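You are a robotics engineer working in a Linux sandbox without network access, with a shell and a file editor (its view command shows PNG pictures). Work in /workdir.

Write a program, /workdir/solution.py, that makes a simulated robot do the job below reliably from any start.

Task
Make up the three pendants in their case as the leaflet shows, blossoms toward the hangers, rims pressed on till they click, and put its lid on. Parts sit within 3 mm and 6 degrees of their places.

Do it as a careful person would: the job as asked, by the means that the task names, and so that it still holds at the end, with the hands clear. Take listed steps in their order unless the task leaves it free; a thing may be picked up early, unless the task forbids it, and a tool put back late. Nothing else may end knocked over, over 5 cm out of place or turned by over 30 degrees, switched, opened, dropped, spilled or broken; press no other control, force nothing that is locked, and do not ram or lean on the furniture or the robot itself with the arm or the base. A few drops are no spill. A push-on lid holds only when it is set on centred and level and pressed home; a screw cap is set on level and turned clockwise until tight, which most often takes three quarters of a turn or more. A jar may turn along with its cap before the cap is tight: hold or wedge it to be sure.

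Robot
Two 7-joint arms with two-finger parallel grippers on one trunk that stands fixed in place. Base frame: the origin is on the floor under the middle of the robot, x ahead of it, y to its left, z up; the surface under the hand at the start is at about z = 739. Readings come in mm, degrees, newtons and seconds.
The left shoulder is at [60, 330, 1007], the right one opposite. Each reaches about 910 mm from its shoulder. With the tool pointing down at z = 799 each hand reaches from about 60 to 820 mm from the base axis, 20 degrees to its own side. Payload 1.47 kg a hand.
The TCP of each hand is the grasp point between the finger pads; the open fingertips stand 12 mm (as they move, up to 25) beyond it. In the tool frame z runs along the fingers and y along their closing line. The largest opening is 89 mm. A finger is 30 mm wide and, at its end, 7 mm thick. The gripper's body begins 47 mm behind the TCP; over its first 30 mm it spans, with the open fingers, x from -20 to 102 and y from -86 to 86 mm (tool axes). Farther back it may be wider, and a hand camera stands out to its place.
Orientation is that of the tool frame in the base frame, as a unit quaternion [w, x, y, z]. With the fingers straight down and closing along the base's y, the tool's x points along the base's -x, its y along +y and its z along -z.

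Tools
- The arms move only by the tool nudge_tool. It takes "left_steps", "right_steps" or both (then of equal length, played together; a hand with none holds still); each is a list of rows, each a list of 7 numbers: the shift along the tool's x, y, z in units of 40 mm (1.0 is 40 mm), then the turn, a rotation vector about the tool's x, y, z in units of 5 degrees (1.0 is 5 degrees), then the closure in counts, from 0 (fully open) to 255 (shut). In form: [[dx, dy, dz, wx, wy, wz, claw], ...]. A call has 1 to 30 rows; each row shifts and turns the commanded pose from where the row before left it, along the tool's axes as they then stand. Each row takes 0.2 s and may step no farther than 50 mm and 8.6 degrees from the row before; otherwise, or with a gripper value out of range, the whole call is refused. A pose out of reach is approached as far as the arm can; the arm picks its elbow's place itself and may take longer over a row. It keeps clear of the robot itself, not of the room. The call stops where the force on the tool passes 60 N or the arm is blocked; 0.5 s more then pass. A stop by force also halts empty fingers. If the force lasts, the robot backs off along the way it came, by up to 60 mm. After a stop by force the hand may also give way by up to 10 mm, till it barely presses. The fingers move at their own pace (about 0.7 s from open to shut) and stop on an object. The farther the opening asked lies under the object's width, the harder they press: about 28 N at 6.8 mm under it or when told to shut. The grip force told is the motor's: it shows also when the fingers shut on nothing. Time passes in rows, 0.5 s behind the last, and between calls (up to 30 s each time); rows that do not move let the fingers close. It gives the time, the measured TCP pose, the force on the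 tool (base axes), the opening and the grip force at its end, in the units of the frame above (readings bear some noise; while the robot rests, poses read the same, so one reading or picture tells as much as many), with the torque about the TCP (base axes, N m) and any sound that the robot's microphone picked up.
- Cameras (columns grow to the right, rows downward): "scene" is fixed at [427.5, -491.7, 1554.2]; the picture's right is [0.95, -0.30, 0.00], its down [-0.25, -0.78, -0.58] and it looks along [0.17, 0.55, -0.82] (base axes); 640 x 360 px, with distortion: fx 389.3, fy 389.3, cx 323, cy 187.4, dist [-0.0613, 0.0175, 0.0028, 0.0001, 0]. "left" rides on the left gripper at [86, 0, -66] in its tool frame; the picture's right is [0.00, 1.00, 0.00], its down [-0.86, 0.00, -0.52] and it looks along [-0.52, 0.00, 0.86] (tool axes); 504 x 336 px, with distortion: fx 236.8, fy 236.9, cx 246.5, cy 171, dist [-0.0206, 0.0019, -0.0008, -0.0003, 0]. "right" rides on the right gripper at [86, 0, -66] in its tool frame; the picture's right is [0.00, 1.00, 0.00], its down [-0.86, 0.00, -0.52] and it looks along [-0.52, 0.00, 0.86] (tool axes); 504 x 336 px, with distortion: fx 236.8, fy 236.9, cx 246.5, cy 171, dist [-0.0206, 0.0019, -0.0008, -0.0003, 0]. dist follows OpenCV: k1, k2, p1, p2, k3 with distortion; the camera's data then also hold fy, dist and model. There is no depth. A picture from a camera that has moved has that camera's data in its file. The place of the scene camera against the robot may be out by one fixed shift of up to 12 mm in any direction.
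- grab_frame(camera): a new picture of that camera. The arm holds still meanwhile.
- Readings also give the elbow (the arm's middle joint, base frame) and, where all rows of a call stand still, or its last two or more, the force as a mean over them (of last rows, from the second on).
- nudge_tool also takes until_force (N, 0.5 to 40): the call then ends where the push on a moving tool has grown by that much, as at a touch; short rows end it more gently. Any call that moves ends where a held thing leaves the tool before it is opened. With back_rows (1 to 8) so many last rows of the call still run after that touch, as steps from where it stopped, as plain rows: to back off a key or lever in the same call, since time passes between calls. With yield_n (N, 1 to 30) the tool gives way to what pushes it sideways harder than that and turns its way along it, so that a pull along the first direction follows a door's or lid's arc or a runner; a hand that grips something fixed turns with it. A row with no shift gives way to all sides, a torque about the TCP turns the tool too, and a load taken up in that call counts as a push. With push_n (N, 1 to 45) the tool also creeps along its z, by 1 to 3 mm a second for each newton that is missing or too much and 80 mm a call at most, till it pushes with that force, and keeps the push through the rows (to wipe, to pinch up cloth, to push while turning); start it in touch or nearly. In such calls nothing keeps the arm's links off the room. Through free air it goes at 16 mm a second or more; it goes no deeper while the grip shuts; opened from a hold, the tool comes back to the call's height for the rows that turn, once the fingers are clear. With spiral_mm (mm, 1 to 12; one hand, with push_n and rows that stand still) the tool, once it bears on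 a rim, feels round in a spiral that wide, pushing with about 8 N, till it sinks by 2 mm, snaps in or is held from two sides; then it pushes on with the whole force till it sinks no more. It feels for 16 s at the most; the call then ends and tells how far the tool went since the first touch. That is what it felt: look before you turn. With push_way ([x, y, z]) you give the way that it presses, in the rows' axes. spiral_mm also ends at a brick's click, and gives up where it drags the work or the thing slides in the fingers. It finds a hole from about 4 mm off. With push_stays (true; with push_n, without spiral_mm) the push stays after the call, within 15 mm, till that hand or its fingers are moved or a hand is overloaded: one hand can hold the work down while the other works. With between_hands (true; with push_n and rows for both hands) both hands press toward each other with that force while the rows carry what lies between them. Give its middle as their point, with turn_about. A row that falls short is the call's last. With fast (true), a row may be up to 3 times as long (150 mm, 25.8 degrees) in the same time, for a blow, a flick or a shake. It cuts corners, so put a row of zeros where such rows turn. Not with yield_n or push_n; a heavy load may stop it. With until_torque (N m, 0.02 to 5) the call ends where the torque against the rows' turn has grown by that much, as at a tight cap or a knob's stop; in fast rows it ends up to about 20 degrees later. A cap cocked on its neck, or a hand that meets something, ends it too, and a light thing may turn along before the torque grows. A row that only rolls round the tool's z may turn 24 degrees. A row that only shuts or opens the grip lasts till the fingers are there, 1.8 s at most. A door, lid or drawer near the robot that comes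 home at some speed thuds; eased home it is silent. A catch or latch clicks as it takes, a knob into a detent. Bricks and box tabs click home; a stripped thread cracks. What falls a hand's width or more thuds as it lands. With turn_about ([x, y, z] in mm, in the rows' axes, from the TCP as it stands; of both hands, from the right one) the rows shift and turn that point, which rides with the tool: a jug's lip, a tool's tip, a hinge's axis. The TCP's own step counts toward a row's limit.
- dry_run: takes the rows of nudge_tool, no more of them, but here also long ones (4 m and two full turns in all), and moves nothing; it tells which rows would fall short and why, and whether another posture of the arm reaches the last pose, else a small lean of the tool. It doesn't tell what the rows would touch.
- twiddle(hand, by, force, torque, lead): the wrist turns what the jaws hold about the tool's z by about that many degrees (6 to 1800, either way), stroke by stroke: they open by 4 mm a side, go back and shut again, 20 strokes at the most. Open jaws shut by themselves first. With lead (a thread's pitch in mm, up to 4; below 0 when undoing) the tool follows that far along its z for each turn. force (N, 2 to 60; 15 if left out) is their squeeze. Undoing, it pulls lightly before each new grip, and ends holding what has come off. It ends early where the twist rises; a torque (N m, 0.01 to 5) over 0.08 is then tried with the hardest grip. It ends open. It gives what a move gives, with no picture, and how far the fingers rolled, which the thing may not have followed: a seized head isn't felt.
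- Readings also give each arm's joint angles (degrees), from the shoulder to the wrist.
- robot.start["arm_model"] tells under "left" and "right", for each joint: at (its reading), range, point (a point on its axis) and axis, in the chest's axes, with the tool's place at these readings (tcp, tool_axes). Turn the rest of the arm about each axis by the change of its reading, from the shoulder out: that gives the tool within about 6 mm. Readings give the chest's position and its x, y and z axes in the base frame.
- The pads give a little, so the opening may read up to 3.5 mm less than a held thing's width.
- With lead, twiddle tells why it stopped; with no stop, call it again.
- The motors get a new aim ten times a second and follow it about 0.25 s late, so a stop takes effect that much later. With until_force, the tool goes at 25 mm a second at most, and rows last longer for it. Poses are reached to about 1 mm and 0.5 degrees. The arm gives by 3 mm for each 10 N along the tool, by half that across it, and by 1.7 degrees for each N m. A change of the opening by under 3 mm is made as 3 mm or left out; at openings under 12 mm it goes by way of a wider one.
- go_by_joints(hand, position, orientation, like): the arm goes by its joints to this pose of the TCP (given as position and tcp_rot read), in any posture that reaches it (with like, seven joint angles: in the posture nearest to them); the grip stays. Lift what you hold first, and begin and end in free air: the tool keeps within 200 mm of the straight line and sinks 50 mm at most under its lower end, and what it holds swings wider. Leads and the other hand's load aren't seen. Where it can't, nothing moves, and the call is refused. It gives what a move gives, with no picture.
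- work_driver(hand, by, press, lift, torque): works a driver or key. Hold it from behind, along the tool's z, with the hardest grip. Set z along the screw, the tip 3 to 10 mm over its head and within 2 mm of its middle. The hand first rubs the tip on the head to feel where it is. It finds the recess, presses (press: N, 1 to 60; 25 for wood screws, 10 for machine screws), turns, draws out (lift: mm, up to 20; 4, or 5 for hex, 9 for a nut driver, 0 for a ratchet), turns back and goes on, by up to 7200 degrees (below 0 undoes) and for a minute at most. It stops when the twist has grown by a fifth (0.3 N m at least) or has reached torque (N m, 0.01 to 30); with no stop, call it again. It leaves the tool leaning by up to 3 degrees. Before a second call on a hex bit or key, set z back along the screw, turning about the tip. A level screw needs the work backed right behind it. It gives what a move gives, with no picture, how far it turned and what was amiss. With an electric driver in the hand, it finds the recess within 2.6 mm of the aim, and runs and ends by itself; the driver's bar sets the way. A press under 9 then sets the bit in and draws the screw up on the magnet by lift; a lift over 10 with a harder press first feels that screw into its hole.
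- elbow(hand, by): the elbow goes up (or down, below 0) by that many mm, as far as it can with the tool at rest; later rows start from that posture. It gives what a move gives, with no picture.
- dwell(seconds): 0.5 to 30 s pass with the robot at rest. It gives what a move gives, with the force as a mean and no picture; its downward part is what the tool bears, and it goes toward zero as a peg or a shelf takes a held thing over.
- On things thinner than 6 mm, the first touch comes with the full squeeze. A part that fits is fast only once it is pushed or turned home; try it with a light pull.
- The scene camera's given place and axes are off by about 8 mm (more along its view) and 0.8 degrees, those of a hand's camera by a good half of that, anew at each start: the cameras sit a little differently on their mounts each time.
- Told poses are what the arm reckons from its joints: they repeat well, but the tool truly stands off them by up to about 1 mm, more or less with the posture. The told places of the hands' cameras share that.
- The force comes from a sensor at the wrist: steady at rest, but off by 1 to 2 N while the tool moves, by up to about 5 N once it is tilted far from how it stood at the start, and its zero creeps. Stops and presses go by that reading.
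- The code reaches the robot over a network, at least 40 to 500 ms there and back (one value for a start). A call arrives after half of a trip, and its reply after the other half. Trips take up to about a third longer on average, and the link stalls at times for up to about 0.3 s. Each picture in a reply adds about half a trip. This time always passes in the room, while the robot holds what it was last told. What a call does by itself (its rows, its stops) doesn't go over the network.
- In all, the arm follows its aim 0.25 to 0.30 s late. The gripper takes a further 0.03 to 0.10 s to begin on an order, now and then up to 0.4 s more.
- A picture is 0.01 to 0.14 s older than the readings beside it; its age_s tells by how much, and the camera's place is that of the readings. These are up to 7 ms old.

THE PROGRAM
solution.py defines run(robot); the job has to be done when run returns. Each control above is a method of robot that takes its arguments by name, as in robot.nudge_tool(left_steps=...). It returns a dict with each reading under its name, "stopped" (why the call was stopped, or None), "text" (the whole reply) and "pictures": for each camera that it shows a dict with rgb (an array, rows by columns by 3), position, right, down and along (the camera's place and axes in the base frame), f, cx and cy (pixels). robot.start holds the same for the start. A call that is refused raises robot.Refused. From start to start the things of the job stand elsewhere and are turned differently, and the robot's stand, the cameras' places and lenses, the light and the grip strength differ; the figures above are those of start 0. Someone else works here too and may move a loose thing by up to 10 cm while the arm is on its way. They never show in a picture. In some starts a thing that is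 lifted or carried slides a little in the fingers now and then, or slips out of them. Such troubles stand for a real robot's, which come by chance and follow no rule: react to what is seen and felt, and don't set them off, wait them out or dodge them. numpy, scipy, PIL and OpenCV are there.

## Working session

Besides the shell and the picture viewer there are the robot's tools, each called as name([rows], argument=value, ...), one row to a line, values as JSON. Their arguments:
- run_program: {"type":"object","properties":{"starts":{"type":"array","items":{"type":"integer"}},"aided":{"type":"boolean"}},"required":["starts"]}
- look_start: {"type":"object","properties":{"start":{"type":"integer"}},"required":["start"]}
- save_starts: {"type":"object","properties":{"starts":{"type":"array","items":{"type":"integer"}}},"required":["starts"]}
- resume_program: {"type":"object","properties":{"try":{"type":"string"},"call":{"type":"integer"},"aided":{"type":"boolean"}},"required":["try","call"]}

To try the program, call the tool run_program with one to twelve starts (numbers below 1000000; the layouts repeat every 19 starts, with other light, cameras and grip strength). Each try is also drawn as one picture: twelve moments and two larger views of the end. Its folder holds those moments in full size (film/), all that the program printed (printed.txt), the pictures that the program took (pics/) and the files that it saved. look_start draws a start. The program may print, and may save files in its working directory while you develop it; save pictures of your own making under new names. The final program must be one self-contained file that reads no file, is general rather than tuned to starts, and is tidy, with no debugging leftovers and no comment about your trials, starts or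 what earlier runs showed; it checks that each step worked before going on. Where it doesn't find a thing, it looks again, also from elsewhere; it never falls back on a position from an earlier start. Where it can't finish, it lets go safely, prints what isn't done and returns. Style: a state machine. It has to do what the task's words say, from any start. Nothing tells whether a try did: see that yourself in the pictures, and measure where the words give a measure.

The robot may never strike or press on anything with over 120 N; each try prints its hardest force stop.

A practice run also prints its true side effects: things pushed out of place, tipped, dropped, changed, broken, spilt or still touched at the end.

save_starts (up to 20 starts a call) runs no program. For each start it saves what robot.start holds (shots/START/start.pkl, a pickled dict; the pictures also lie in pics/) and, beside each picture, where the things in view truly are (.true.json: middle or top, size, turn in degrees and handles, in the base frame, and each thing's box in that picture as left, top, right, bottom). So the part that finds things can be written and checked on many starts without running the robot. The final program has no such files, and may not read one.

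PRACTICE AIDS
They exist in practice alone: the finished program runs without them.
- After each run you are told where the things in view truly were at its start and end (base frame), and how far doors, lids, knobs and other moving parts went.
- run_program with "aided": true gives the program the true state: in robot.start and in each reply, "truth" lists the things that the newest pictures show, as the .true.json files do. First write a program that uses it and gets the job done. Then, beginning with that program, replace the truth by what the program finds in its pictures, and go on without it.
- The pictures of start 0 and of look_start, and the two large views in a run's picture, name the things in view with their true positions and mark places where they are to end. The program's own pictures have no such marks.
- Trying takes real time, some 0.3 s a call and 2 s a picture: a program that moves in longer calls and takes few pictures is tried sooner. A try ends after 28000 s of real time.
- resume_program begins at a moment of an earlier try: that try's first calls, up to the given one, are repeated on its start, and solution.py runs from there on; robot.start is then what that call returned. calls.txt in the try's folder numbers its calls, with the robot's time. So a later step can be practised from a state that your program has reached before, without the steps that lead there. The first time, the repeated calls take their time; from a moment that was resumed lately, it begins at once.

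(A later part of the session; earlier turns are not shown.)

run_program(starts=[400,401,402,403,404,405,406])

```text
start 400: the program ran to its end; ended at 685 s after 342 calls; force stops 0; side effects: none; picture: runs/035_start400/film.png
truly, at the start (base frame, mm): pendant case middle [603.0, -6.0, 761.0], turned -88.0 degrees; oval brass setting middle [606.0, 241.0, 752.0], turned 68.0 degrees; oval picture glass middle [454.0, -37.0, 754.0], turned 162.0 degrees; round brass setting middle [549.0, -194.0, 752.0], turned -117.0 degrees; round picture glass middle [435.0, 94.0, 754.0], turned 102.0 degrees; square brass setting middle [777.0, 287.0, 752.0], turned 178.0 degrees; square picture glass middle [491.0, 30.0, 754.0], turned 54.0 degrees; glazed case lid middle [755.0, -53.0, 772.0], turned -86.0 degrees; oval bronze rim middle [681.0, -279.0, 753.0], turned -88.0 degrees; round bronze rim middle [487.0, -340.0, 753.0], turned -28.0 degrees; square bronze rim middle [537.0, 330.0, 753.0], turned -63.0 degrees; purple painted pane middle [569.0, -407.0, 796.0], turned -92.0 degrees; blue painted pane middle [609.0, -409.0, 796.0], turned -92.0 degrees; red painted pane middle [648.0, -410.0, 796.0], turned -92.0 degrees; pane rack middle [628.0, -410.0, 760.0], turned -92.0 degrees; yellow painted pane middle [687.0, -412.0, 796.0], turned -92.0 degrees
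truly, at the end (base frame, mm): pendant case middle [603.0, -6.0, 761.0], turned -88.0 degrees; oval picture glass middle [596.0, 61.0, 779.0], turned -91.0 degrees; round picture glass middle [598.0, -7.0, 779.0], turned -88.0 degrees; square picture glass middle [600.0, -74.0, 779.0], turned -87.0 degrees; glazed case lid middle [603.0, -6.0, 788.0], turned -88.0 degrees; oval bronze rim middle [596.0, 61.0, 779.0], turned -88.0 degrees; round bronze rim middle [598.0, -7.0, 779.0], turned -27.0 degrees; square bronze rim middle [600.0, -74.0, 779.0], turned 2.0 degrees; purple painted pane middle [569.0, -407.0, 796.0], turned -92.0 degrees; blue painted pane middle [609.0, -409.0, 796.0], turned -92.0 degrees; red painted pane middle [648.0, -410.0, 796.0], turned -92.0 degrees; pane rack middle [628.0, -410.0, 760.0], turned -92.0 degrees; lantern base middle [627.0, -575.0, 810.0], turned -92.0 degrees; yellow painted pane middle [687.0, -412.0, 796.0], turned -92.0 degrees; red tape gun middle [666.0, 507.0, 777.0], turned 3.0 degrees; grooved post middle [632.0, -715.0, 805.0], turned -92.0 degrees
truly, parts that move: brown carton right wall turns from 90 (shut) to 0 (open) degrees: 2 at the start, 2 to 2 on the way, 2 at the end; brown carton right bottom flap turns from 90 (shut) to 0 (open) degrees: -0 at the start, -0 to -0 on the way, -0 at the end; brown carton right top flap turns from 90 (shut) to 0 (open) degrees: -0 at the start, -0 to -0 on the way, -0 at the end
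check: the square glass does not seem to sit in its place
look: the lid is not where it was
The pendants are made up and the lid is on.

start 401: the program ran to its end; ended at 588 s after 304 calls; force stops 0; side effects: none; picture: runs/035_start401/film.png
truly, at the start (base frame, mm): pendant case middle [477.0, -191.0, 761.0], turned -87.0 degrees; oval brass setting middle [641.0, -37.0, 752.0], turned 63.0 degrees; oval picture glass middle [550.0, -496.0, 754.0], turned 165.0 degrees; round brass setting middle [383.0, -360.0, 752.0], turned -120.0 degrees; round picture glass middle [500.0, 67.0, 754.0], turned -160.0 degrees; square brass setting middle [759.0, -85.0, 752.0], turned 93.0 degrees; square picture glass middle [740.0, -23.0, 754.0], turned -8.0 degrees; glazed case lid middle [718.0, -239.0, 772.0], turned 85.0 degrees; oval bronze rim middle [607.0, -441.0, 753.0], turned 87.0 degrees; round bronze rim middle [596.0, -344.0, 753.0], turned 16.0 degrees; square bronze rim middle [521.0, -9.0, 753.0], turned -129.0 degrees; brown carton back bottom flap middle [552.0, 536.0, 759.0], turned to 0.0 degrees (shut 90.0, open 0.0); brown carton right bottom flap middle [553.0, 506.0, 753.0], turned to -0.0 degrees (shut 90.0, open 0.0); purple painted pane middle [518.0, -595.0, 797.0], turned -95.0 degrees; brown carton back wall middle [640.0, 529.0, 759.0], turned to 178.0 degrees (shut 90.0, open 0.0); brown carton right wall middle [638.0, 498.0, 753.0], turned to 2.0 degrees (shut 90.0, open 0.0)
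truly, at the end (base frame, mm): pendant case middle [477.0, -191.0, 761.0], turned -87.0 degrees; oval picture glass middle [468.0, -126.0, 779.0], turned -88.0 degrees; round brass setting middle [478.0, -191.0, 773.0], turned -87.0 degrees; round picture glass middle [471.0, -192.0, 779.0], turned -87.0 degrees; square brass setting middle [482.0, -258.0, 773.0], turned -87.0 degrees; square picture glass middle [476.0, -258.0, 779.0], turned -88.0 degrees; glazed case lid middle [477.0, -192.0, 787.0], turned 93.0 degrees; oval bronze rim middle [468.0, -126.0, 778.0], turned 91.0 degrees; round bronze rim middle [471.0, -191.0, 778.0], turned 19.0 degrees; square bronze rim middle [476.0, -258.0, 778.0], turned -177.0 degrees; purple painted pane middle [518.0, -595.0, 797.0], turned -95.0 degrees; blue painted pane middle [557.0, -599.0, 797.0], turned -95.0 degrees; brown carton back bottom flap middle [552.0, 536.0, 759.0], turned to 0.0 degrees (shut 90.0, open 0.0); brown carton right bottom flap middle [553.0, 506.0, 753.0], turned to -0.0 degrees (shut 90.0, open 0.0); red painted pane middle [597.0, -602.0, 797.0], turned -95.0 degrees; pane rack middle [577.0, -600.0, 761.0], turned -95.0 degrees
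truly, parts that move: brown carton back bottom flap turns from 90 (shut) to 0 (open) degrees: 0 at the start, 0 to 0 on the way, 0 at the end; brown carton right bottom flap turns from 90 (shut) to 0 (open) degrees: -0 at the start, -0 to -0 on the way, -0 at the end; brown carton back wall turns from 90 (shut) to 0 (open) degrees: 178 at the start, 178 to 178 on the way, 178 at the end; brown carton right wall turns from 90 (shut) to 0 (open) degrees: 2 at the start, 2 to 2 on the way, 2 at the end; brown carton right top flap turns from 90 (shut) to 0 (open) degrees: -0 at the start, -0 to -0 on the way, -0 at the end; brown carton back top flap turns from 90 (shut) to 0 (open) degrees: 0 at the start, 0 to 0 on the way, 0 at the end; brown carton front bottom flap turns from 90 (shut) to 0 (open) degrees: 0 at the start, 0 to 0 on the way, 0 at the end
The pendants are made up and the lid is on.

start 402: the program ran to its end; ended at 831 s after 407 calls; force stops 0; side effects: none; picture: runs/035_start402/film.png
truly, at the start (base frame, mm): pendant case middle [569.0, -35.0, 759.0], turned -87.0 degrees; oval brass setting middle [426.0, -101.0, 751.0], turned -54.0 degrees; oval picture glass middle [453.0, 14.0, 753.0], turned 25.0 degrees; round brass setting middle [311.0, -235.0, 751.0], turned 172.0 degrees; round picture glass middle [604.0, 199.0, 753.0], turned 55.0 degrees; square brass setting middle [424.0, 96.0, 751.0], turned -26.0 degrees; square picture glass middle [694.0, 160.0, 753.0], turned -120.0 degrees; glazed case lid middle [692.0, -13.0, 770.0], turned -85.0 degrees; oval bronze rim middle [704.0, -319.0, 752.0], turned 90.0 degrees; round bronze rim middle [643.0, -253.0, 752.0], turned 39.0 degrees; square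 bronze rim middle [674.0, 243.0, 752.0], turned -130.0 degrees; red tape gun middle [594.0, 424.0, 776.0], turned 6.0 degrees; purple painted pane middle [551.0, -494.0, 797.0], turned -89.0 degrees; blue painted pane middle [592.0, -493.0, 797.0], turned -89.0 degrees; red painted pane middle [634.0, -492.0, 797.0], turned -89.0 degrees
truly, at the end (base frame, mm): pendant case middle [568.0, -35.0, 759.0], turned -87.0 degrees; oval brass setting middle [566.0, 30.0, 772.0], turned -87.0 degrees; oval picture glass middle [560.0, 30.0, 777.0], turned -88.0 degrees; round brass setting middle [569.0, -34.0, 772.0], turned -88.0 degrees; round picture glass middle [564.0, -34.0, 777.0], turned -88.0 degrees; square brass setting middle [572.0, -100.0, 772.0], turned -88.0 degrees; square picture glass middle [566.0, -100.0, 777.0], turned -88.0 degrees; glazed case lid middle [568.0, -35.0, 785.0], turned -87.0 degrees; oval bronze rim middle [560.0, 30.0, 777.0], turned 94.0 degrees; round bronze rim middle [563.0, -34.0, 777.0], turned 72.0 degrees; square bronze rim middle [566.0, -100.0, 777.0], turned 2.0 degrees; purple painted pane middle [551.0, -494.0, 797.0], turned -89.0 degrees; blue painted pane middle [592.0, -493.0, 797.0], turned -89.0 degrees; red painted pane middle [634.0, -492.0, 797.0], turned -89.0 degrees; pane rack middle [613.0, -493.0, 760.0], turned -89.0 degrees; yellow painted pane middle [675.0, -491.0, 797.0], turned -89.0 degrees
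truly, parts that move: brown carton right bottom flap turns from 90 (shut) to 0 (open) degrees: -0 at the start, -0 to -0 on the way, -0 at the end; brown carton back bottom flap turns from 90 (shut) to 0 (open) degrees: 0 at the start, 0 to 0 on the way, 0 at the end; brown carton right wall turns from 90 (shut) to 0 (open) degrees: 2 at the start, 2 to 2 on the way, 2 at the end; brown carton right top flap turns from 90 (shut) to 0 (open) degrees: -0 at the start, -0 to -0 on the way, -0 at the end; brown carton back top flap turns from 90 (shut) to 0 (open) degrees: 0 at the start, 0 to 0 on the way, 0 at the end; brown carton back wall turns from 90 (shut) to 0 (open) degrees: 178 at the start, 178 to 178 on the way, 178 at the end; brown carton front bottom flap turns from 90 (shut) to 0 (open) degrees: 0 at the start, 0 to 0 on the way, 0 at the end
aim: something slipped out of the left hand
aim: something slipped out of the right hand
insert: the lid did not go down
The pendants are made up and the lid is on.

start 403: the program ran to its end; ended at 550 s after 309 calls; force stops 0; side effects: none; picture: runs/035_start403/film.png
truly, at the start (base frame, mm): pendant case middle [595.0, -38.0, 751.0], turned -93.0 degrees; oval brass setting middle [610.0, 281.0, 743.0], turned -100.0 degrees; oval picture glass middle [473.0, -207.0, 744.0], turned 83.0 degrees; round brass setting middle [391.0, -303.0, 743.0], turned 93.0 degrees; round picture glass middle [665.0, 162.0, 744.0], turned -19.0 degrees; square brass setting middle [497.0, 77.0, 743.0], turned 74.0 degrees; square picture glass middle [558.0, 168.0, 744.0], turned -31.0 degrees; glazed case lid middle [733.0, -104.0, 762.0], turned -79.0 degrees; oval bronze rim middle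 [479.0, -283.0, 743.0], turned -173.0 degrees; round bronze rim middle [661.0, -318.0, 743.0], turned -35.0 degrees; square bronze rim middle [790.0, 237.0, 743.0], turned 23.0 degrees; red tape gun middle [666.0, 442.0, 768.0], turned 0.0 degrees; purple painted pane middle [524.0, -466.0, 789.0], turned -95.0 degrees; blue painted pane middle [565.0, -470.0, 789.0], turned -95.0 degrees; red painted pane middle [606.0, -473.0, 789.0], turned -95.0 degrees; pane rack middle [585.0, -471.0, 752.0], turned -95.0 degrees
truly, at the end (base frame, mm): pendant case middle [595.0, -38.0, 751.0], turned -93.0 degrees; oval brass setting middle [600.0, 28.0, 763.0], turned -93.0 degrees; oval picture glass middle [595.0, 28.0, 769.0], turned -93.0 degrees; round brass setting middle [596.0, -38.0, 763.0], turned -94.0 degrees; round picture glass middle [590.0, -37.0, 769.0], turned -93.0 degrees; square brass setting middle [592.0, -104.0, 763.0], turned -93.0 degrees; square picture glass middle [586.0, -103.0, 769.0], turned -93.0 degrees; glazed case lid middle [596.0, -38.0, 777.0], turned -93.0 degrees; oval bronze rim middle [594.0, 28.0, 769.0], turned 87.0 degrees; round bronze rim middle [590.0, -38.0, 769.0], turned -9.0 degrees; square bronze rim middle [586.0, -103.0, 769.0], turned -3.0 degrees; purple painted pane middle [524.0, -466.0, 789.0], turned -95.0 degrees; blue painted pane middle [565.0, -470.0, 789.0], turned -95.0 degrees; red painted pane middle [606.0, -473.0, 789.0], turned -95.0 degrees; pane rack middle [585.0, -471.0, 752.0], turned -95.0 degrees; yellow painted pane middle [647.0, -477.0, 789.0], turned -95.0 degrees
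truly, parts that move: brown carton right bottom flap turns from 90 (shut) to 0 (open) degrees: -0 at the start, -0 to -0 on the way, -0 at the end; brown carton right wall turns from 90 (shut) to 0 (open) degrees: 2 at the start, 2 to 2 on the way, 2 at the end; brown carton right top flap turns from 90 (shut) to 0 (open) degrees: -0 at the start, -0 to -0 on the way, -0 at the end; brown carton back bottom flap turns from 90 (shut) to 0 (open) degrees: 0 at the start, 0 to 0 on the way, 0 at the end; brown carton back wall turns from 90 (shut) to 0 (open) degrees: 178 at the start, 178 to 178 on the way, 178 at the end
The pendants are made up and the lid is on.

start 404: the program ran to its end; ended at 690 s after 350 calls; force stops 0; side effects: none; picture: runs/035_start404/film.png
truly, at the start (base frame, mm): pendant case middle [625.0, 47.0, 748.0], turned -91.0 degrees; oval brass setting middle [837.0, 302.0, 739.0], turned 36.0 degrees; oval picture glass middle [511.0, 35.0, 741.0], turned -82.0 degrees; round brass setting middle [401.0, -80.0, 739.0], turned -62.0 degrees; round picture glass middle [519.0, 118.0, 741.0], turned 10.0 degrees; square brass setting middle [670.0, 390.0, 739.0], turned -26.0 degrees; square picture glass middle [486.0, 232.0, 741.0], turned -130.0 degrees; glazed case lid middle [770.0, -5.0, 759.0], turned -95.0 degrees; oval bronze rim middle [704.0, -234.0, 740.0], turned -139.0 degrees; round bronze rim middle [492.0, -98.0, 740.0], turned 77.0 degrees; square bronze rim middle [732.0, 205.0, 740.0], turned 53.0 degrees; purple painted pane middle [545.0, -342.0, 786.0], turned -97.0 degrees; blue painted pane middle [587.0, -347.0, 786.0], turned -97.0 degrees; red painted pane middle [628.0, -352.0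, 786.0], turned -97.0 degrees; pane rack middle [607.0, -350.0, 748.0], turned -97.0 degrees; yellow painted pane middle [670.0, -357.0, 786.0], turned -97.0 degrees
truly, at the end (base frame, mm): pendant case middle [621.0, 49.0, 748.0], turned -93.0 degrees; oval brass setting middle [626.0, 117.0, 760.0], turned -93.0 degrees; oval picture glass middle [619.0, 117.0, 766.0], turned -93.0 degrees; round brass setting middle [622.0, 50.0, 760.0], turned -93.0 degrees; round picture glass middle [615.0, 51.0, 766.0], turned -93.0 degrees; square brass setting middle [618.0, -19.0, 760.0], turned -93.0 degrees; square picture glass middle [612.0, -19.0, 766.0], turned -93.0 degrees; glazed case lid middle [621.0, 49.0, 774.0], turned -93.0 degrees; oval bronze rim middle [619.0, 117.0, 766.0], turned -93.0 degrees; round bronze rim middle [616.0, 50.0, 766.0], turned 74.0 degrees; square bronze rim middle [612.0, -19.0, 766.0], turned 87.0 degrees; purple painted pane middle [545.0, -342.0, 786.0], turned -97.0 degrees; blue painted pane middle [587.0, -347.0, 786.0], turned -97.0 degrees; lantern base middle [593.0, -514.0, 796.0], turned -97.0 degrees; grooved post middle [589.0, -655.0, 790.0], turned -97.0 degrees; red painted pane middle [628.0, -352.0, 786.0], turned -97.0 degrees
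truly, parts that move: brown carton right wall turns from 90 (shut) to 0 (open) degrees: 2 at the start, 2 to 2 on the way, 2 at the end; brown carton right bottom flap turns from 90 (shut) to 0 (open) degrees: -0 at the start, -0 to -0 on the way, -0 at the end
aim: something slipped out of the left hand
The pendants are made up and the lid is on.

start 405: the program ran to its end; ended at 747 s after 364 calls; force stops 0; side effects: none; picture: runs/035_start405/film.png
truly, at the start (base frame, mm): pendant case middle [568.0, 23.0, 746.0], turned -89.0 degrees; oval brass setting middle [467.0, 265.0, 738.0], turned 180.0 degrees; oval picture glass middle [557.0, -140.0, 740.0], turned -11.0 degrees; round brass setting middle [473.0, -178.0, 738.0], turned 111.0 degrees; round picture glass middle [549.0, 273.0, 740.0], turned 133.0 degrees; square brass setting middle [748.0, 198.0, 738.0], turned -145.0 degrees; square picture glass middle [669.0, 171.0, 740.0], turned 177.0 degrees; glazed case lid middle [696.0, -14.0, 757.0], turned -86.0 degrees; oval bronze rim middle [688.0, -189.0, 739.0], turned -92.0 degrees; round bronze rim middle [574.0, -232.0, 739.0], turned -148.0 degrees; square bronze rim middle [572.0, 190.0, 739.0], turned -1.0 degrees; purple painted pane middle [558.0, -389.0, 783.0], turned -87.0 degrees; blue painted pane middle [598.0, -387.0, 783.0], turned -87.0 degrees; red painted pane middle [639.0, -385.0, 783.0], turned -87.0 degrees; pane rack middle [619.0, -386.0, 747.0], turned -87.0 degrees; yellow painted pane middle [679.0, -383.0, 783.0], turned -87.0 degrees
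truly, at the end (base frame, mm): pendant case middle [566.0, 23.0, 746.0], turned -90.0 degrees; oval brass setting middle [567.0, 88.0, 759.0], turned -89.0 degrees; oval picture glass middle [561.0, 88.0, 764.0], turned -89.0 degrees; round brass setting middle [566.0, 23.0, 759.0], turned -92.0 degrees; round picture glass middle [560.0, 23.0, 764.0], turned -90.0 degrees; square brass setting middle [567.0, -42.0, 759.0], turned -92.0 degrees; square picture glass middle [560.0, -41.0, 764.0], turned -92.0 degrees; glazed case lid middle [566.0, 23.0, 772.0], turned -90.0 degrees; oval bronze rim middle [561.0, 88.0, 764.0], turned -89.0 degrees; round bronze rim middle [560.0, 23.0, 764.0], turned -119.0 degrees; square bronze rim middle [561.0, -42.0, 764.0], turned -2.0 degrees; purple painted pane middle [558.0, -389.0, 783.0], turned -87.0 degrees; blue painted pane middle [598.0, -387.0, 783.0], turned -87.0 degrees; red tape gun middle [579.0, 530.0, 763.0], turned 8.0 degrees; brown carton right bottom flap middle [452.0, 707.0, 738.0], turned to -0.0 degrees (shut 90.0, open 0.0); brown carton back bottom flap middle [446.0, 737.0, 745.0], turned to 0.0 degrees (shut 90.0, open 0.0)
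truly, parts that move: brown carton right bottom flap turns from 90 (shut) to 0 (open) degrees: -0 at the start, -0 to -0 on the way, -0 at the end; brown carton back bottom flap turns from 90 (shut) to 0 (open) degrees: 0 at the start, 0 to 0 on the way, 0 at the end
check: the round setting does not seem to sit in its place
The pendants are made up and the lid is on.

start 406: the program ran to its end; ended at 708 s after 332 calls; force stops 0; side effects: none; picture: runs/035_start406/film.png
truly, at the start (base frame, mm): pendant case middle [577.0, 13.0, 749.0], turned -90.0 degrees; oval brass setting middle [410.0, 63.0, 741.0], turned 9.0 degrees; oval picture glass middle [592.0, -129.0, 742.0], turned -89.0 degrees; round brass setting middle [491.0, -324.0, 741.0], turned 125.0 degrees; round picture glass middle [468.0, -22.0, 742.0], turned -107.0 degrees; square brass setting middle [703.0, 190.0, 741.0], turned -169.0 degrees; square picture glass middle [607.0, 162.0, 742.0], turned 176.0 degrees; glazed case lid middle [720.0, 4.0, 760.0], turned -76.0 degrees; oval bronze rim middle [624.0, -249.0, 741.0], turned 46.0 degrees; round bronze rim middle [797.0, -215.0, 741.0], turned -50.0 degrees; square bronze rim middle [614.0, 251.0, 741.0], turned 73.0 degrees; red tape gun middle [613.0, 495.0, 766.0], turned 10.0 degrees; pendant leaflet middle [916.0, 94.0, 869.0], turned -90.0 degrees
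truly, at the end (base frame, mm): pendant case middle [578.0, 13.0, 749.0], turned -89.0 degrees; oval brass setting middle [577.0, 78.0, 761.0], turned -89.0 degrees; oval picture glass middle [571.0, 79.0, 767.0], turned -89.0 degrees; round brass setting middle [578.0, 14.0, 761.0], turned -89.0 degrees; round picture glass middle [572.0, 13.0, 767.0], turned -89.0 degrees; square brass setting middle [580.0, -53.0, 761.0], turned -90.0 degrees; square picture glass middle [574.0, -52.0, 767.0], turned -90.0 degrees; glazed case lid middle [578.0, 13.0, 775.0], turned -89.0 degrees; oval bronze rim middle [571.0, 78.0, 766.0], turned 91.0 degrees; round bronze rim middle [572.0, 14.0, 766.0], turned -21.0 degrees; square bronze rim middle [574.0, -53.0, 766.0], turned 90.0 degrees; brown carton right bottom flap middle [480.0, 668.0, 741.0], turned to -0.0 degrees (shut 90.0, open 0.0); brown carton back bottom flap middle [473.0, 697.0, 747.0], turned to 0.0 degrees (shut 90.0, open 0.0); purple painted pane middle [626.0, -424.0, 784.0], turned -85.0 degrees; red tape gun middle [613.0, 495.0, 766.0], turned 10.0 degrees; blue painted pane middle [665.0, -421.0, 784.0], turned -85.0 degrees
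truly, parts that move: brown carton right bottom flap turns from 90 (shut) to 0 (open) degrees: -0 at the start, -0 to -0 on the way, -0 at the end; brown carton back bottom flap turns from 90 (shut) to 0 (open) degrees: 0 at the start, 0 to 0 on the way, 0 at the end; brown carton right wall turns from 90 (shut) to 0 (open) degrees: 2 at the start, 2 to 2 on the way, 2 at the end; brown carton right top flap turns from 90 (shut) to 0 (open) degrees: -0 at the start, -0 to -0 on the way, -0 at the end
pick: the fingers did not close on the square setting
The pendants are made up and the lid is on.
```

run_program(starts=[407,408,409,410,411,412])

```text
start 407: the program ran to its end; ended at 638 s after 324 calls; force stops 0; side effects: none; picture: runs/036_start407/film.png
truly, at the start (base frame, mm): pendant case middle [656.0, -80.0, 754.0], turned -75.0 degrees; oval brass setting middle [759.0, 262.0, 745.0], turned -88.0 degrees; oval picture glass middle [500.0, -268.0, 747.0], turned -12.0 degrees; round brass setting middle [770.0, -245.0, 745.0], turned -103.0 degrees; round picture glass middle [490.0, 224.0, 747.0], turned 61.0 degrees; square brass setting middle [761.0, 134.0, 745.0], turned 9.0 degrees; square picture glass middle [693.0, 140.0, 747.0], turned 165.0 degrees; glazed case lid middle [817.0, -82.0, 764.0], turned -98.0 degrees; oval bronze rim middle [534.0, 14.0, 746.0], turned 70.0 degrees; round bronze rim middle [535.0, -194.0, 746.0], turned 57.0 degrees; square bronze rim middle [558.0, 130.0, 746.0], turned -143.0 degrees; red tape gun middle [660.0, 452.0, 770.0], turned 10.0 degrees
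truly, at the end (base frame, mm): pendant case middle [656.0, -83.0, 754.0], turned -76.0 degrees; oval brass setting middle [640.0, -19.0, 766.0], turned -75.0 degrees; oval picture glass middle [634.0, -21.0, 771.0], turned -75.0 degrees; round brass setting middle [657.0, -83.0, 766.0], turned -75.0 degrees; round picture glass middle [651.0, -85.0, 771.0], turned -75.0 degrees; square brass setting middle [672.0, -146.0, 766.0], turned -76.0 degrees; square picture glass middle [667.0, -148.0, 771.0], turned -76.0 degrees; glazed case lid middle [656.0, -83.0, 779.0], turned -76.0 degrees; oval bronze rim middle [634.0, -20.0, 771.0], turned 106.0 degrees; round bronze rim middle [651.0, -85.0, 771.0], turned 72.0 degrees; square bronze rim middle [667.0, -148.0, 771.0], turned -166.0 degrees; brown carton back bottom flap middle [520.0, 654.0, 752.0], turned to 0.0 degrees (shut 90.0, open 0.0); purple painted pane middle [673.0, -467.0, 792.0], turned -85.0 degrees; brown carton back wall middle [609.0, 661.0, 752.0], turned to 178.0 degrees (shut 90.0, open 0.0); red tape gun middle [660.0, 452.0, 770.0], turned 10.0 degrees; blue painted pane middle [714.0, -464.0, 792.0], turned -85.0 degrees
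truly, parts that move: brown carton right bottom flap turns from 90 (shut) to 0 (open) degrees: -0 at the start, -0 to -0 on the way, -0 at the end; brown carton back bottom flap turns from 90 (shut) to 0 (open) degrees: 0 at the start, 0 to 0 on the way, 0 at the end; brown carton right wall turns from 90 (shut) to 0 (open) degrees: 2 at the start, 2 to 2 on the way, 2 at the end; brown carton back wall turns from 90 (shut) to 0 (open) degrees: 178 at the start, 178 to 178 on the way, 178 at the end; brown carton right top flap turns from 90 (shut) to 0 (open) degrees: -0 at the start, -0 to -0 on the way, -0 at the end; brown carton back top flap turns from 90 (shut) to 0 (open) degrees: 0 at the start, 0 to 0 on the way, 0 at the end
The pendants are made up and the lid is on.

start 408: the program ran to its end; ended at 990 s after 491 calls; force stops 0; side effects: none; picture: runs/036_start408/film.png
truly, at the start (base frame, mm): pendant case middle [623.0, 34.0, 746.0], turned 84.0 degrees; oval brass setting middle [508.0, 140.0, 737.0], turned -70.0 degrees; oval picture glass middle [491.0, -44.0, 739.0], turned -95.0 degrees; round brass setting middle [722.0, -206.0, 737.0], turned -65.0 degrees; round picture glass middle [552.0, -139.0, 739.0], turned 111.0 degrees; square brass setting middle [526.0, -222.0, 737.0], turned -148.0 degrees; square picture glass middle [483.0, 226.0, 739.0], turned 21.0 degrees; glazed case lid middle [755.0, 6.0, 757.0], turned -89.0 degrees; oval bronze rim middle [444.0, -216.0, 738.0], turned -24.0 degrees; round bronze rim middle [495.0, -378.0, 738.0], turned -76.0 degrees; square bronze rim middle [641.0, 242.0, 738.0], turned 137.0 degrees; red tape gun middle [675.0, 413.0, 762.0], turned 1.0 degrees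; purple painted pane middle [553.0, -498.0, 781.0], turned -94.0 degrees
truly, at the end (base frame, mm): pendant case middle [623.0, 34.0, 746.0], turned 84.0 degrees; oval brass setting middle [615.0, -34.0, 759.0], turned 84.0 degrees; oval picture glass middle [621.0, -35.0, 764.0], turned 84.0 degrees; round brass setting middle [622.0, 34.0, 759.0], turned 84.0 degrees; round picture glass middle [629.0, 33.0, 764.0], turned 84.0 degrees; square picture glass middle [635.0, 101.0, 764.0], turned 84.0 degrees; glazed case lid middle [623.0, 33.0, 773.0], turned -96.0 degrees; oval bronze rim middle [621.0, -35.0, 764.0], turned -96.0 degrees; round bronze rim middle [629.0, 33.0, 764.0], turned -52.0 degrees; square bronze rim middle [635.0, 101.0, 764.0], turned 174.0 degrees; purple painted pane middle [553.0, -498.0, 781.0], turned -94.0 degrees; blue painted pane middle [592.0, -500.0, 781.0], turned -94.0 degrees; red painted pane middle [631.0, -503.0, 781.0], turned -94.0 degrees; pane rack middle [612.0, -502.0, 745.0], turned -94.0 degrees; yellow painted pane middle [670.0, -505.0, 781.0], turned -94.0 degrees; lantern base middle [605.0, -666.0, 795.0], turned -94.0 degrees
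truly, parts that move: brown carton right bottom flap turns from 90 (shut) to 0 (open) degrees: -0 at the start, -0 to -0 on the way, -0 at the end; brown carton right wall turns from 90 (shut) to 0 (open) degrees: 2 at the start, 2 to 2 on the way, 2 at the end; brown carton back top flap turns from 90 (shut) to 0 (open) degrees: 0 at the start, 0 to 0 on the way, 0 at the end; brown carton right top flap turns from 90 (shut) to 0 (open) degrees: -0 at the start, -0 to -0 on the way, -0 at the end; brown carton back bottom flap turns from 90 (shut) to 0 (open) degrees: 0 at the start, 0 to 0 on the way, 0 at the end; brown carton back wall turns from 90 (shut) to 0 (open) degrees: 178 at the start, 178 to 178 on the way, 178 at the end
pick: the fingers did not close on the oval setting
aim: something slipped out of the left hand
aim: something slipped out of the left hand
hunt: the square setting is not where it was lost
aim: something slipped out of the left hand
hunt: the square glass is not where it was lost
The pendants are made up and the lid is on.

start 409: the program ran to its end; ended at 567 s after 296 calls; force stops 0; side effects: none; picture: runs/036_start409/film.png
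truly, at the start (base frame, mm): pendant case middle [554.0, -8.0, 754.0], turned -18.0 degrees; oval brass setting middle [789.0, 223.0, 746.0], turned -116.0 degrees; oval picture glass middle [592.0, -198.0, 748.0], turned 62.0 degrees; round brass setting middle [439.0, -202.0, 746.0], turned 141.0 degrees; round picture glass middle [544.0, 259.0, 748.0], turned 110.0 degrees; square brass setting middle [409.0, 122.0, 746.0], turned 2.0 degrees; square picture glass middle [671.0, 284.0, 748.0], turned 115.0 degrees; glazed case lid middle [796.0, 4.0, 765.0], turned 100.0 degrees; oval bronze rim middle [748.0, -221.0, 747.0], turned 143.0 degrees; round bronze rim middle [638.0, -292.0, 747.0], turned -150.0 degrees; square bronze rim middle [688.0, 175.0, 747.0], turned -85.0 degrees
truly, at the end (base frame, mm): pendant case middle [554.0, -7.0, 754.0], turned -18.0 degrees; oval brass setting middle [491.0, 14.0, 767.0], turned -17.0 degrees; oval picture glass middle [490.0, 8.0, 772.0], turned -15.0 degrees; round brass setting middle [554.0, -6.0, 767.0], turned -17.0 degrees; round picture glass middle [552.0, -12.0, 772.0], turned -18.0 degrees; square brass setting middle [615.0, -27.0, 767.0], turned -18.0 degrees; square picture glass middle [613.0, -32.0, 772.0], turned -18.0 degrees; glazed case lid middle [554.0, -7.0, 780.0], turned 162.0 degrees; oval bronze rim middle [490.0, 8.0, 772.0], turned 163.0 degrees; round bronze rim middle [552.0, -12.0, 772.0], turned -167.0 degrees; square bronze rim middle [613.0, -33.0, 772.0], turned -108.0 degrees; brown carton back bottom flap middle [472.0, 697.0, 753.0], turned to 0.0 degrees (shut 90.0, open 0.0); purple painted pane middle [628.0, -423.0, 792.0], turned -85.0 degrees; red tape gun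 middle [613.0, 496.0, 771.0], turned 10.0 degrees; brown carton right wall middle [563.0, 675.0, 746.0], turned to 2.0 degrees (shut 90.0, open 0.0); blue painted pane middle [670.0, -420.0, 792.0], turned -85.0 degrees
truly, parts that move: brown carton right bottom flap turns from 90 (shut) to 0 (open) degrees: -0 at the start, -0 to -0 on the way, -0 at the end; brown carton back bottom flap turns from 90 (shut) to 0 (open) degrees: 0 at the start, 0 to 0 on the way, 0 at the end; brown carton right wall turns from 90 (shut) to 0 (open) degrees: 2 at the start, 2 to 2 on the way, 2 at the end; brown carton right top flap turns from 90 (shut) to 0 (open) degrees: -0 at the start, -0 to -0 on the way, -0 at the end; brown carton back wall turns from 90 (shut) to 0 (open) degrees: 178 at the start, 178 to 178 on the way, 178 at the end
The pendants are made up and the lid is on.

start 410: the program ran to its end; ended at 547 s after 299 calls; force stops 0; side effects: none; picture: runs/036_start410/film.png
truly, at the start (base frame, mm): pendant case middle [499.0, 64.0, 759.0], turned 5.0 degrees; oval brass setting middle [530.0, 315.0, 750.0], turned -127.0 degrees; oval picture glass middle [574.0, -108.0, 752.0], turned -161.0 degrees; round brass setting middle [486.0, -107.0, 750.0], turned 26.0 degrees; round picture glass middle [440.0, 208.0, 752.0], turned 98.0 degrees; square brass setting middle [726.0, 154.0, 750.0], turned 176.0 degrees; square picture glass middle [580.0, 242.0, 752.0], turned 27.0 degrees; glazed case lid middle [733.0, -13.0, 770.0], turned -85.0 degrees; oval bronze rim middle [624.0, -226.0, 751.0], turned 176.0 degrees; round bronze rim middle [752.0, -214.0, 751.0], turned -102.0 degrees; square bronze rim middle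 [660.0, 332.0, 751.0], turned 159.0 degrees; purple painted pane middle [529.0, -400.0, 794.0], turned -92.0 degrees
truly, at the end (base frame, mm): pendant case middle [498.0, 64.0, 759.0], turned 4.0 degrees; oval brass setting middle [430.0, 60.0, 772.0], turned 5.0 degrees; oval picture glass middle [431.0, 54.0, 777.0], turned 5.0 degrees; round brass setting middle [498.0, 66.0, 772.0], turned 4.0 degrees; round picture glass middle [498.0, 59.0, 777.0], turned 3.0 degrees; square brass setting middle [566.0, 69.0, 772.0], turned 3.0 degrees; square picture glass middle [565.0, 63.0, 777.0], turned 3.0 degrees; glazed case lid middle [498.0, 64.0, 785.0], turned 4.0 degrees; oval bronze rim middle [431.0, 54.0, 777.0], turned -175.0 degrees; round bronze rim middle [498.0, 59.0, 777.0], turned -131.0 degrees; square bronze rim middle [566.0, 63.0, 777.0], turned -87.0 degrees; pane rack middle [589.0, -402.0, 758.0], turned -92.0 degrees; brown carton right bottom flap middle [513.0, 701.0, 751.0], turned to -0.0 degrees (shut 90.0, open 0.0); yellow painted pane middle [648.0, -405.0, 794.0], turned -92.0 degrees; red tape gun middle [625.0, 514.0, 775.0], turned 3.0 degrees; brown carton back bottom flap middle [510.0, 731.0, 757.0], turned to 0.0 degrees (shut 90.0, open 0.0)
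truly, parts that move: brown carton back bottom flap turns from 90 (shut) to 0 (open) degrees: 0 at the start, 0 to 0 on the way, 0 at the end; brown carton right wall turns from 90 (shut) to 0 (open) degrees: 2 at the start, 2 to 2 on the way, 2 at the end; brown carton back wall turns from 90 (shut) to 0 (open) degrees: 178 at the start, 178 to 178 on the way, 178 at the end; brown carton right bottom flap turns from 90 (shut) to 0 (open) degrees: -0 at the start, -0 to -0 on the way, -0 at the end; brown carton back top flap turns from 90 (shut) to 0 (open) degrees: 0 at the start, 0 to 0 on the way, 0 at the end
The pendants are made up and the lid is on.

start 411: the program ran to its end; ended at 563 s after 305 calls; force stops 0; side effects: none; picture: runs/036_start411/film.png
truly, at the start (base frame, mm): pendant case middle [577.0, 4.0, 760.0], turned 98.0 degrees; oval brass setting middle [401.0, -50.0, 751.0], turned 57.0 degrees; oval picture glass middle [369.0, -153.0, 753.0], turned 17.0 degrees; round brass setting middle [480.0, -158.0, 751.0], turned -116.0 degrees; round picture glass middle [732.0, -121.0, 753.0], turned 66.0 degrees; square brass setting middle [673.0, 251.0, 751.0], turned 52.0 degrees; square picture glass middle [605.0, 187.0, 753.0], turned 140.0 degrees; glazed case lid middle [766.0, 153.0, 770.0], turned 81.0 degrees; oval bronze rim middle [629.0, -184.0, 751.0], turned -99.0 degrees; round bronze rim middle [645.0, -257.0, 751.0], turned -84.0 degrees; square bronze rim middle [539.0, 198.0, 751.0], turned -37.0 degrees
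truly, at the end (base frame, mm): pendant case middle [573.0, 9.0, 760.0], turned 100.0 degrees; oval brass setting middle [584.0, -58.0, 772.0], turned 100.0 degrees; oval picture glass middle [590.0, -58.0, 778.0], turned 100.0 degrees; round brass setting middle [572.0, 8.0, 772.0], turned 100.0 degrees; round picture glass middle [578.0, 9.0, 778.0], turned 100.0 degrees; square brass setting middle [560.0, 75.0, 772.0], turned 99.0 degrees; square picture glass middle [566.0, 77.0, 778.0], turned 99.0 degrees; glazed case lid middle [572.0, 8.0, 786.0], turned 100.0 degrees; oval bronze rim middle [590.0, -57.0, 777.0], turned -79.0 degrees; round bronze rim middle [578.0, 10.0, 777.0], turned -44.0 degrees; square bronze rim middle [566.0, 76.0, 777.0], turned 9.0 degrees; purple painted pane middle [516.0, -457.0, 797.0], turned -94.0 degrees; blue painted pane middle [558.0, -460.0, 797.0], turned -94.0 degrees; red painted pane middle [599.0, -463.0, 797.0], turned -94.0 degrees; pane rack middle [579.0, -462.0, 760.0], turned -94.0 degrees; yellow painted pane middle [641.0, -466.0, 797.0], turned -94.0 degrees
truly, parts that move: brown carton right bottom flap turns from 90 (shut) to 0 (open) degrees: -0 at the start, -0 to -0 on the way, -0 at the end
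check: the oval glass does not seem to sit in its place
The pendants are made up and the lid is on.

start 412: the program ran to its end; ended at 496 s after 292 calls; force stops 0; side effects: none; picture: runs/036_start412/film.png
truly, at the start (base frame, mm): pendant case middle [613.0, 33.0, 746.0], turned -87.0 degrees; oval brass setting middle [742.0, 311.0, 737.0], turned -67.0 degrees; oval picture glass middle [617.0, -136.0, 739.0], turned -60.0 degrees; round brass setting middle [488.0, -48.0, 737.0], turned -101.0 degrees; round picture glass middle [445.0, 284.0, 739.0], turned 61.0 degrees; square brass setting middle [644.0, 266.0, 737.0], turned 74.0 degrees; square picture glass middle [532.0, 252.0, 739.0], turned 8.0 degrees; glazed case lid middle [753.0, -35.0, 757.0], turned 106.0 degrees; oval bronze rim middle [755.0, -219.0, 738.0], turned 98.0 degrees; round bronze rim middle [502.0, -192.0, 738.0], turned -92.0 degrees; square bronze rim middle [518.0, 124.0, 738.0], turned -159.0 degrees; purple painted pane middle [582.0, -386.0, 784.0], turned -90.0 degrees; blue painted pane middle [623.0, -386.0, 784.0], turned -90.0 degrees; red painted pane middle [665.0, -386.0, 784.0], turned -90.0 degrees; pane rack middle [644.0, -386.0, 746.0], turned -90.0 degrees; yellow painted pane middle [707.0, -387.0, 784.0], turned -90.0 degrees
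truly, at the end (base frame, mm): pendant case middle [613.0, 33.0, 746.0], turned -87.0 degrees; oval picture glass middle [604.0, 100.0, 764.0], turned -87.0 degrees; round brass setting middle [614.0, 33.0, 758.0], turned -87.0 degrees; round picture glass middle [607.0, 32.0, 764.0], turned -86.0 degrees; square brass setting middle [617.0, -34.0, 758.0], turned -86.0 degrees; square picture glass middle [611.0, -34.0, 764.0], turned -85.0 degrees; glazed case lid middle [613.0, 33.0, 772.0], turned 93.0 degrees; oval bronze rim middle [604.0, 100.0, 764.0], turned 94.0 degrees; round bronze rim middle [607.0, 33.0, 764.0], turned -84.0 degrees; square bronze rim middle [611.0, -34.0, 764.0], turned -176.0 degrees; purple painted pane middle [582.0, -386.0, 784.0], turned -90.0 degrees; blue painted pane middle [623.0, -386.0, 784.0], turned -90.0 degrees; red painted pane middle [665.0, -386.0, 784.0], turned -90.0 degrees; pane rack middle [644.0, -386.0, 746.0], turned -90.0 degrees; lantern base middle [649.0, -551.0, 795.0], turned -90.0 degrees; red tape gun middle [648.0, 531.0, 762.0], turned 5.0 degrees
truly, parts that move: brown carton right bottom flap turns from 90 (shut) to 0 (open) degrees: -0 at the start, -0 to -0 on the way, -0 at the end
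check: the square glass does not seem to sit in its place
The pendants are made up and the lid is on.
```

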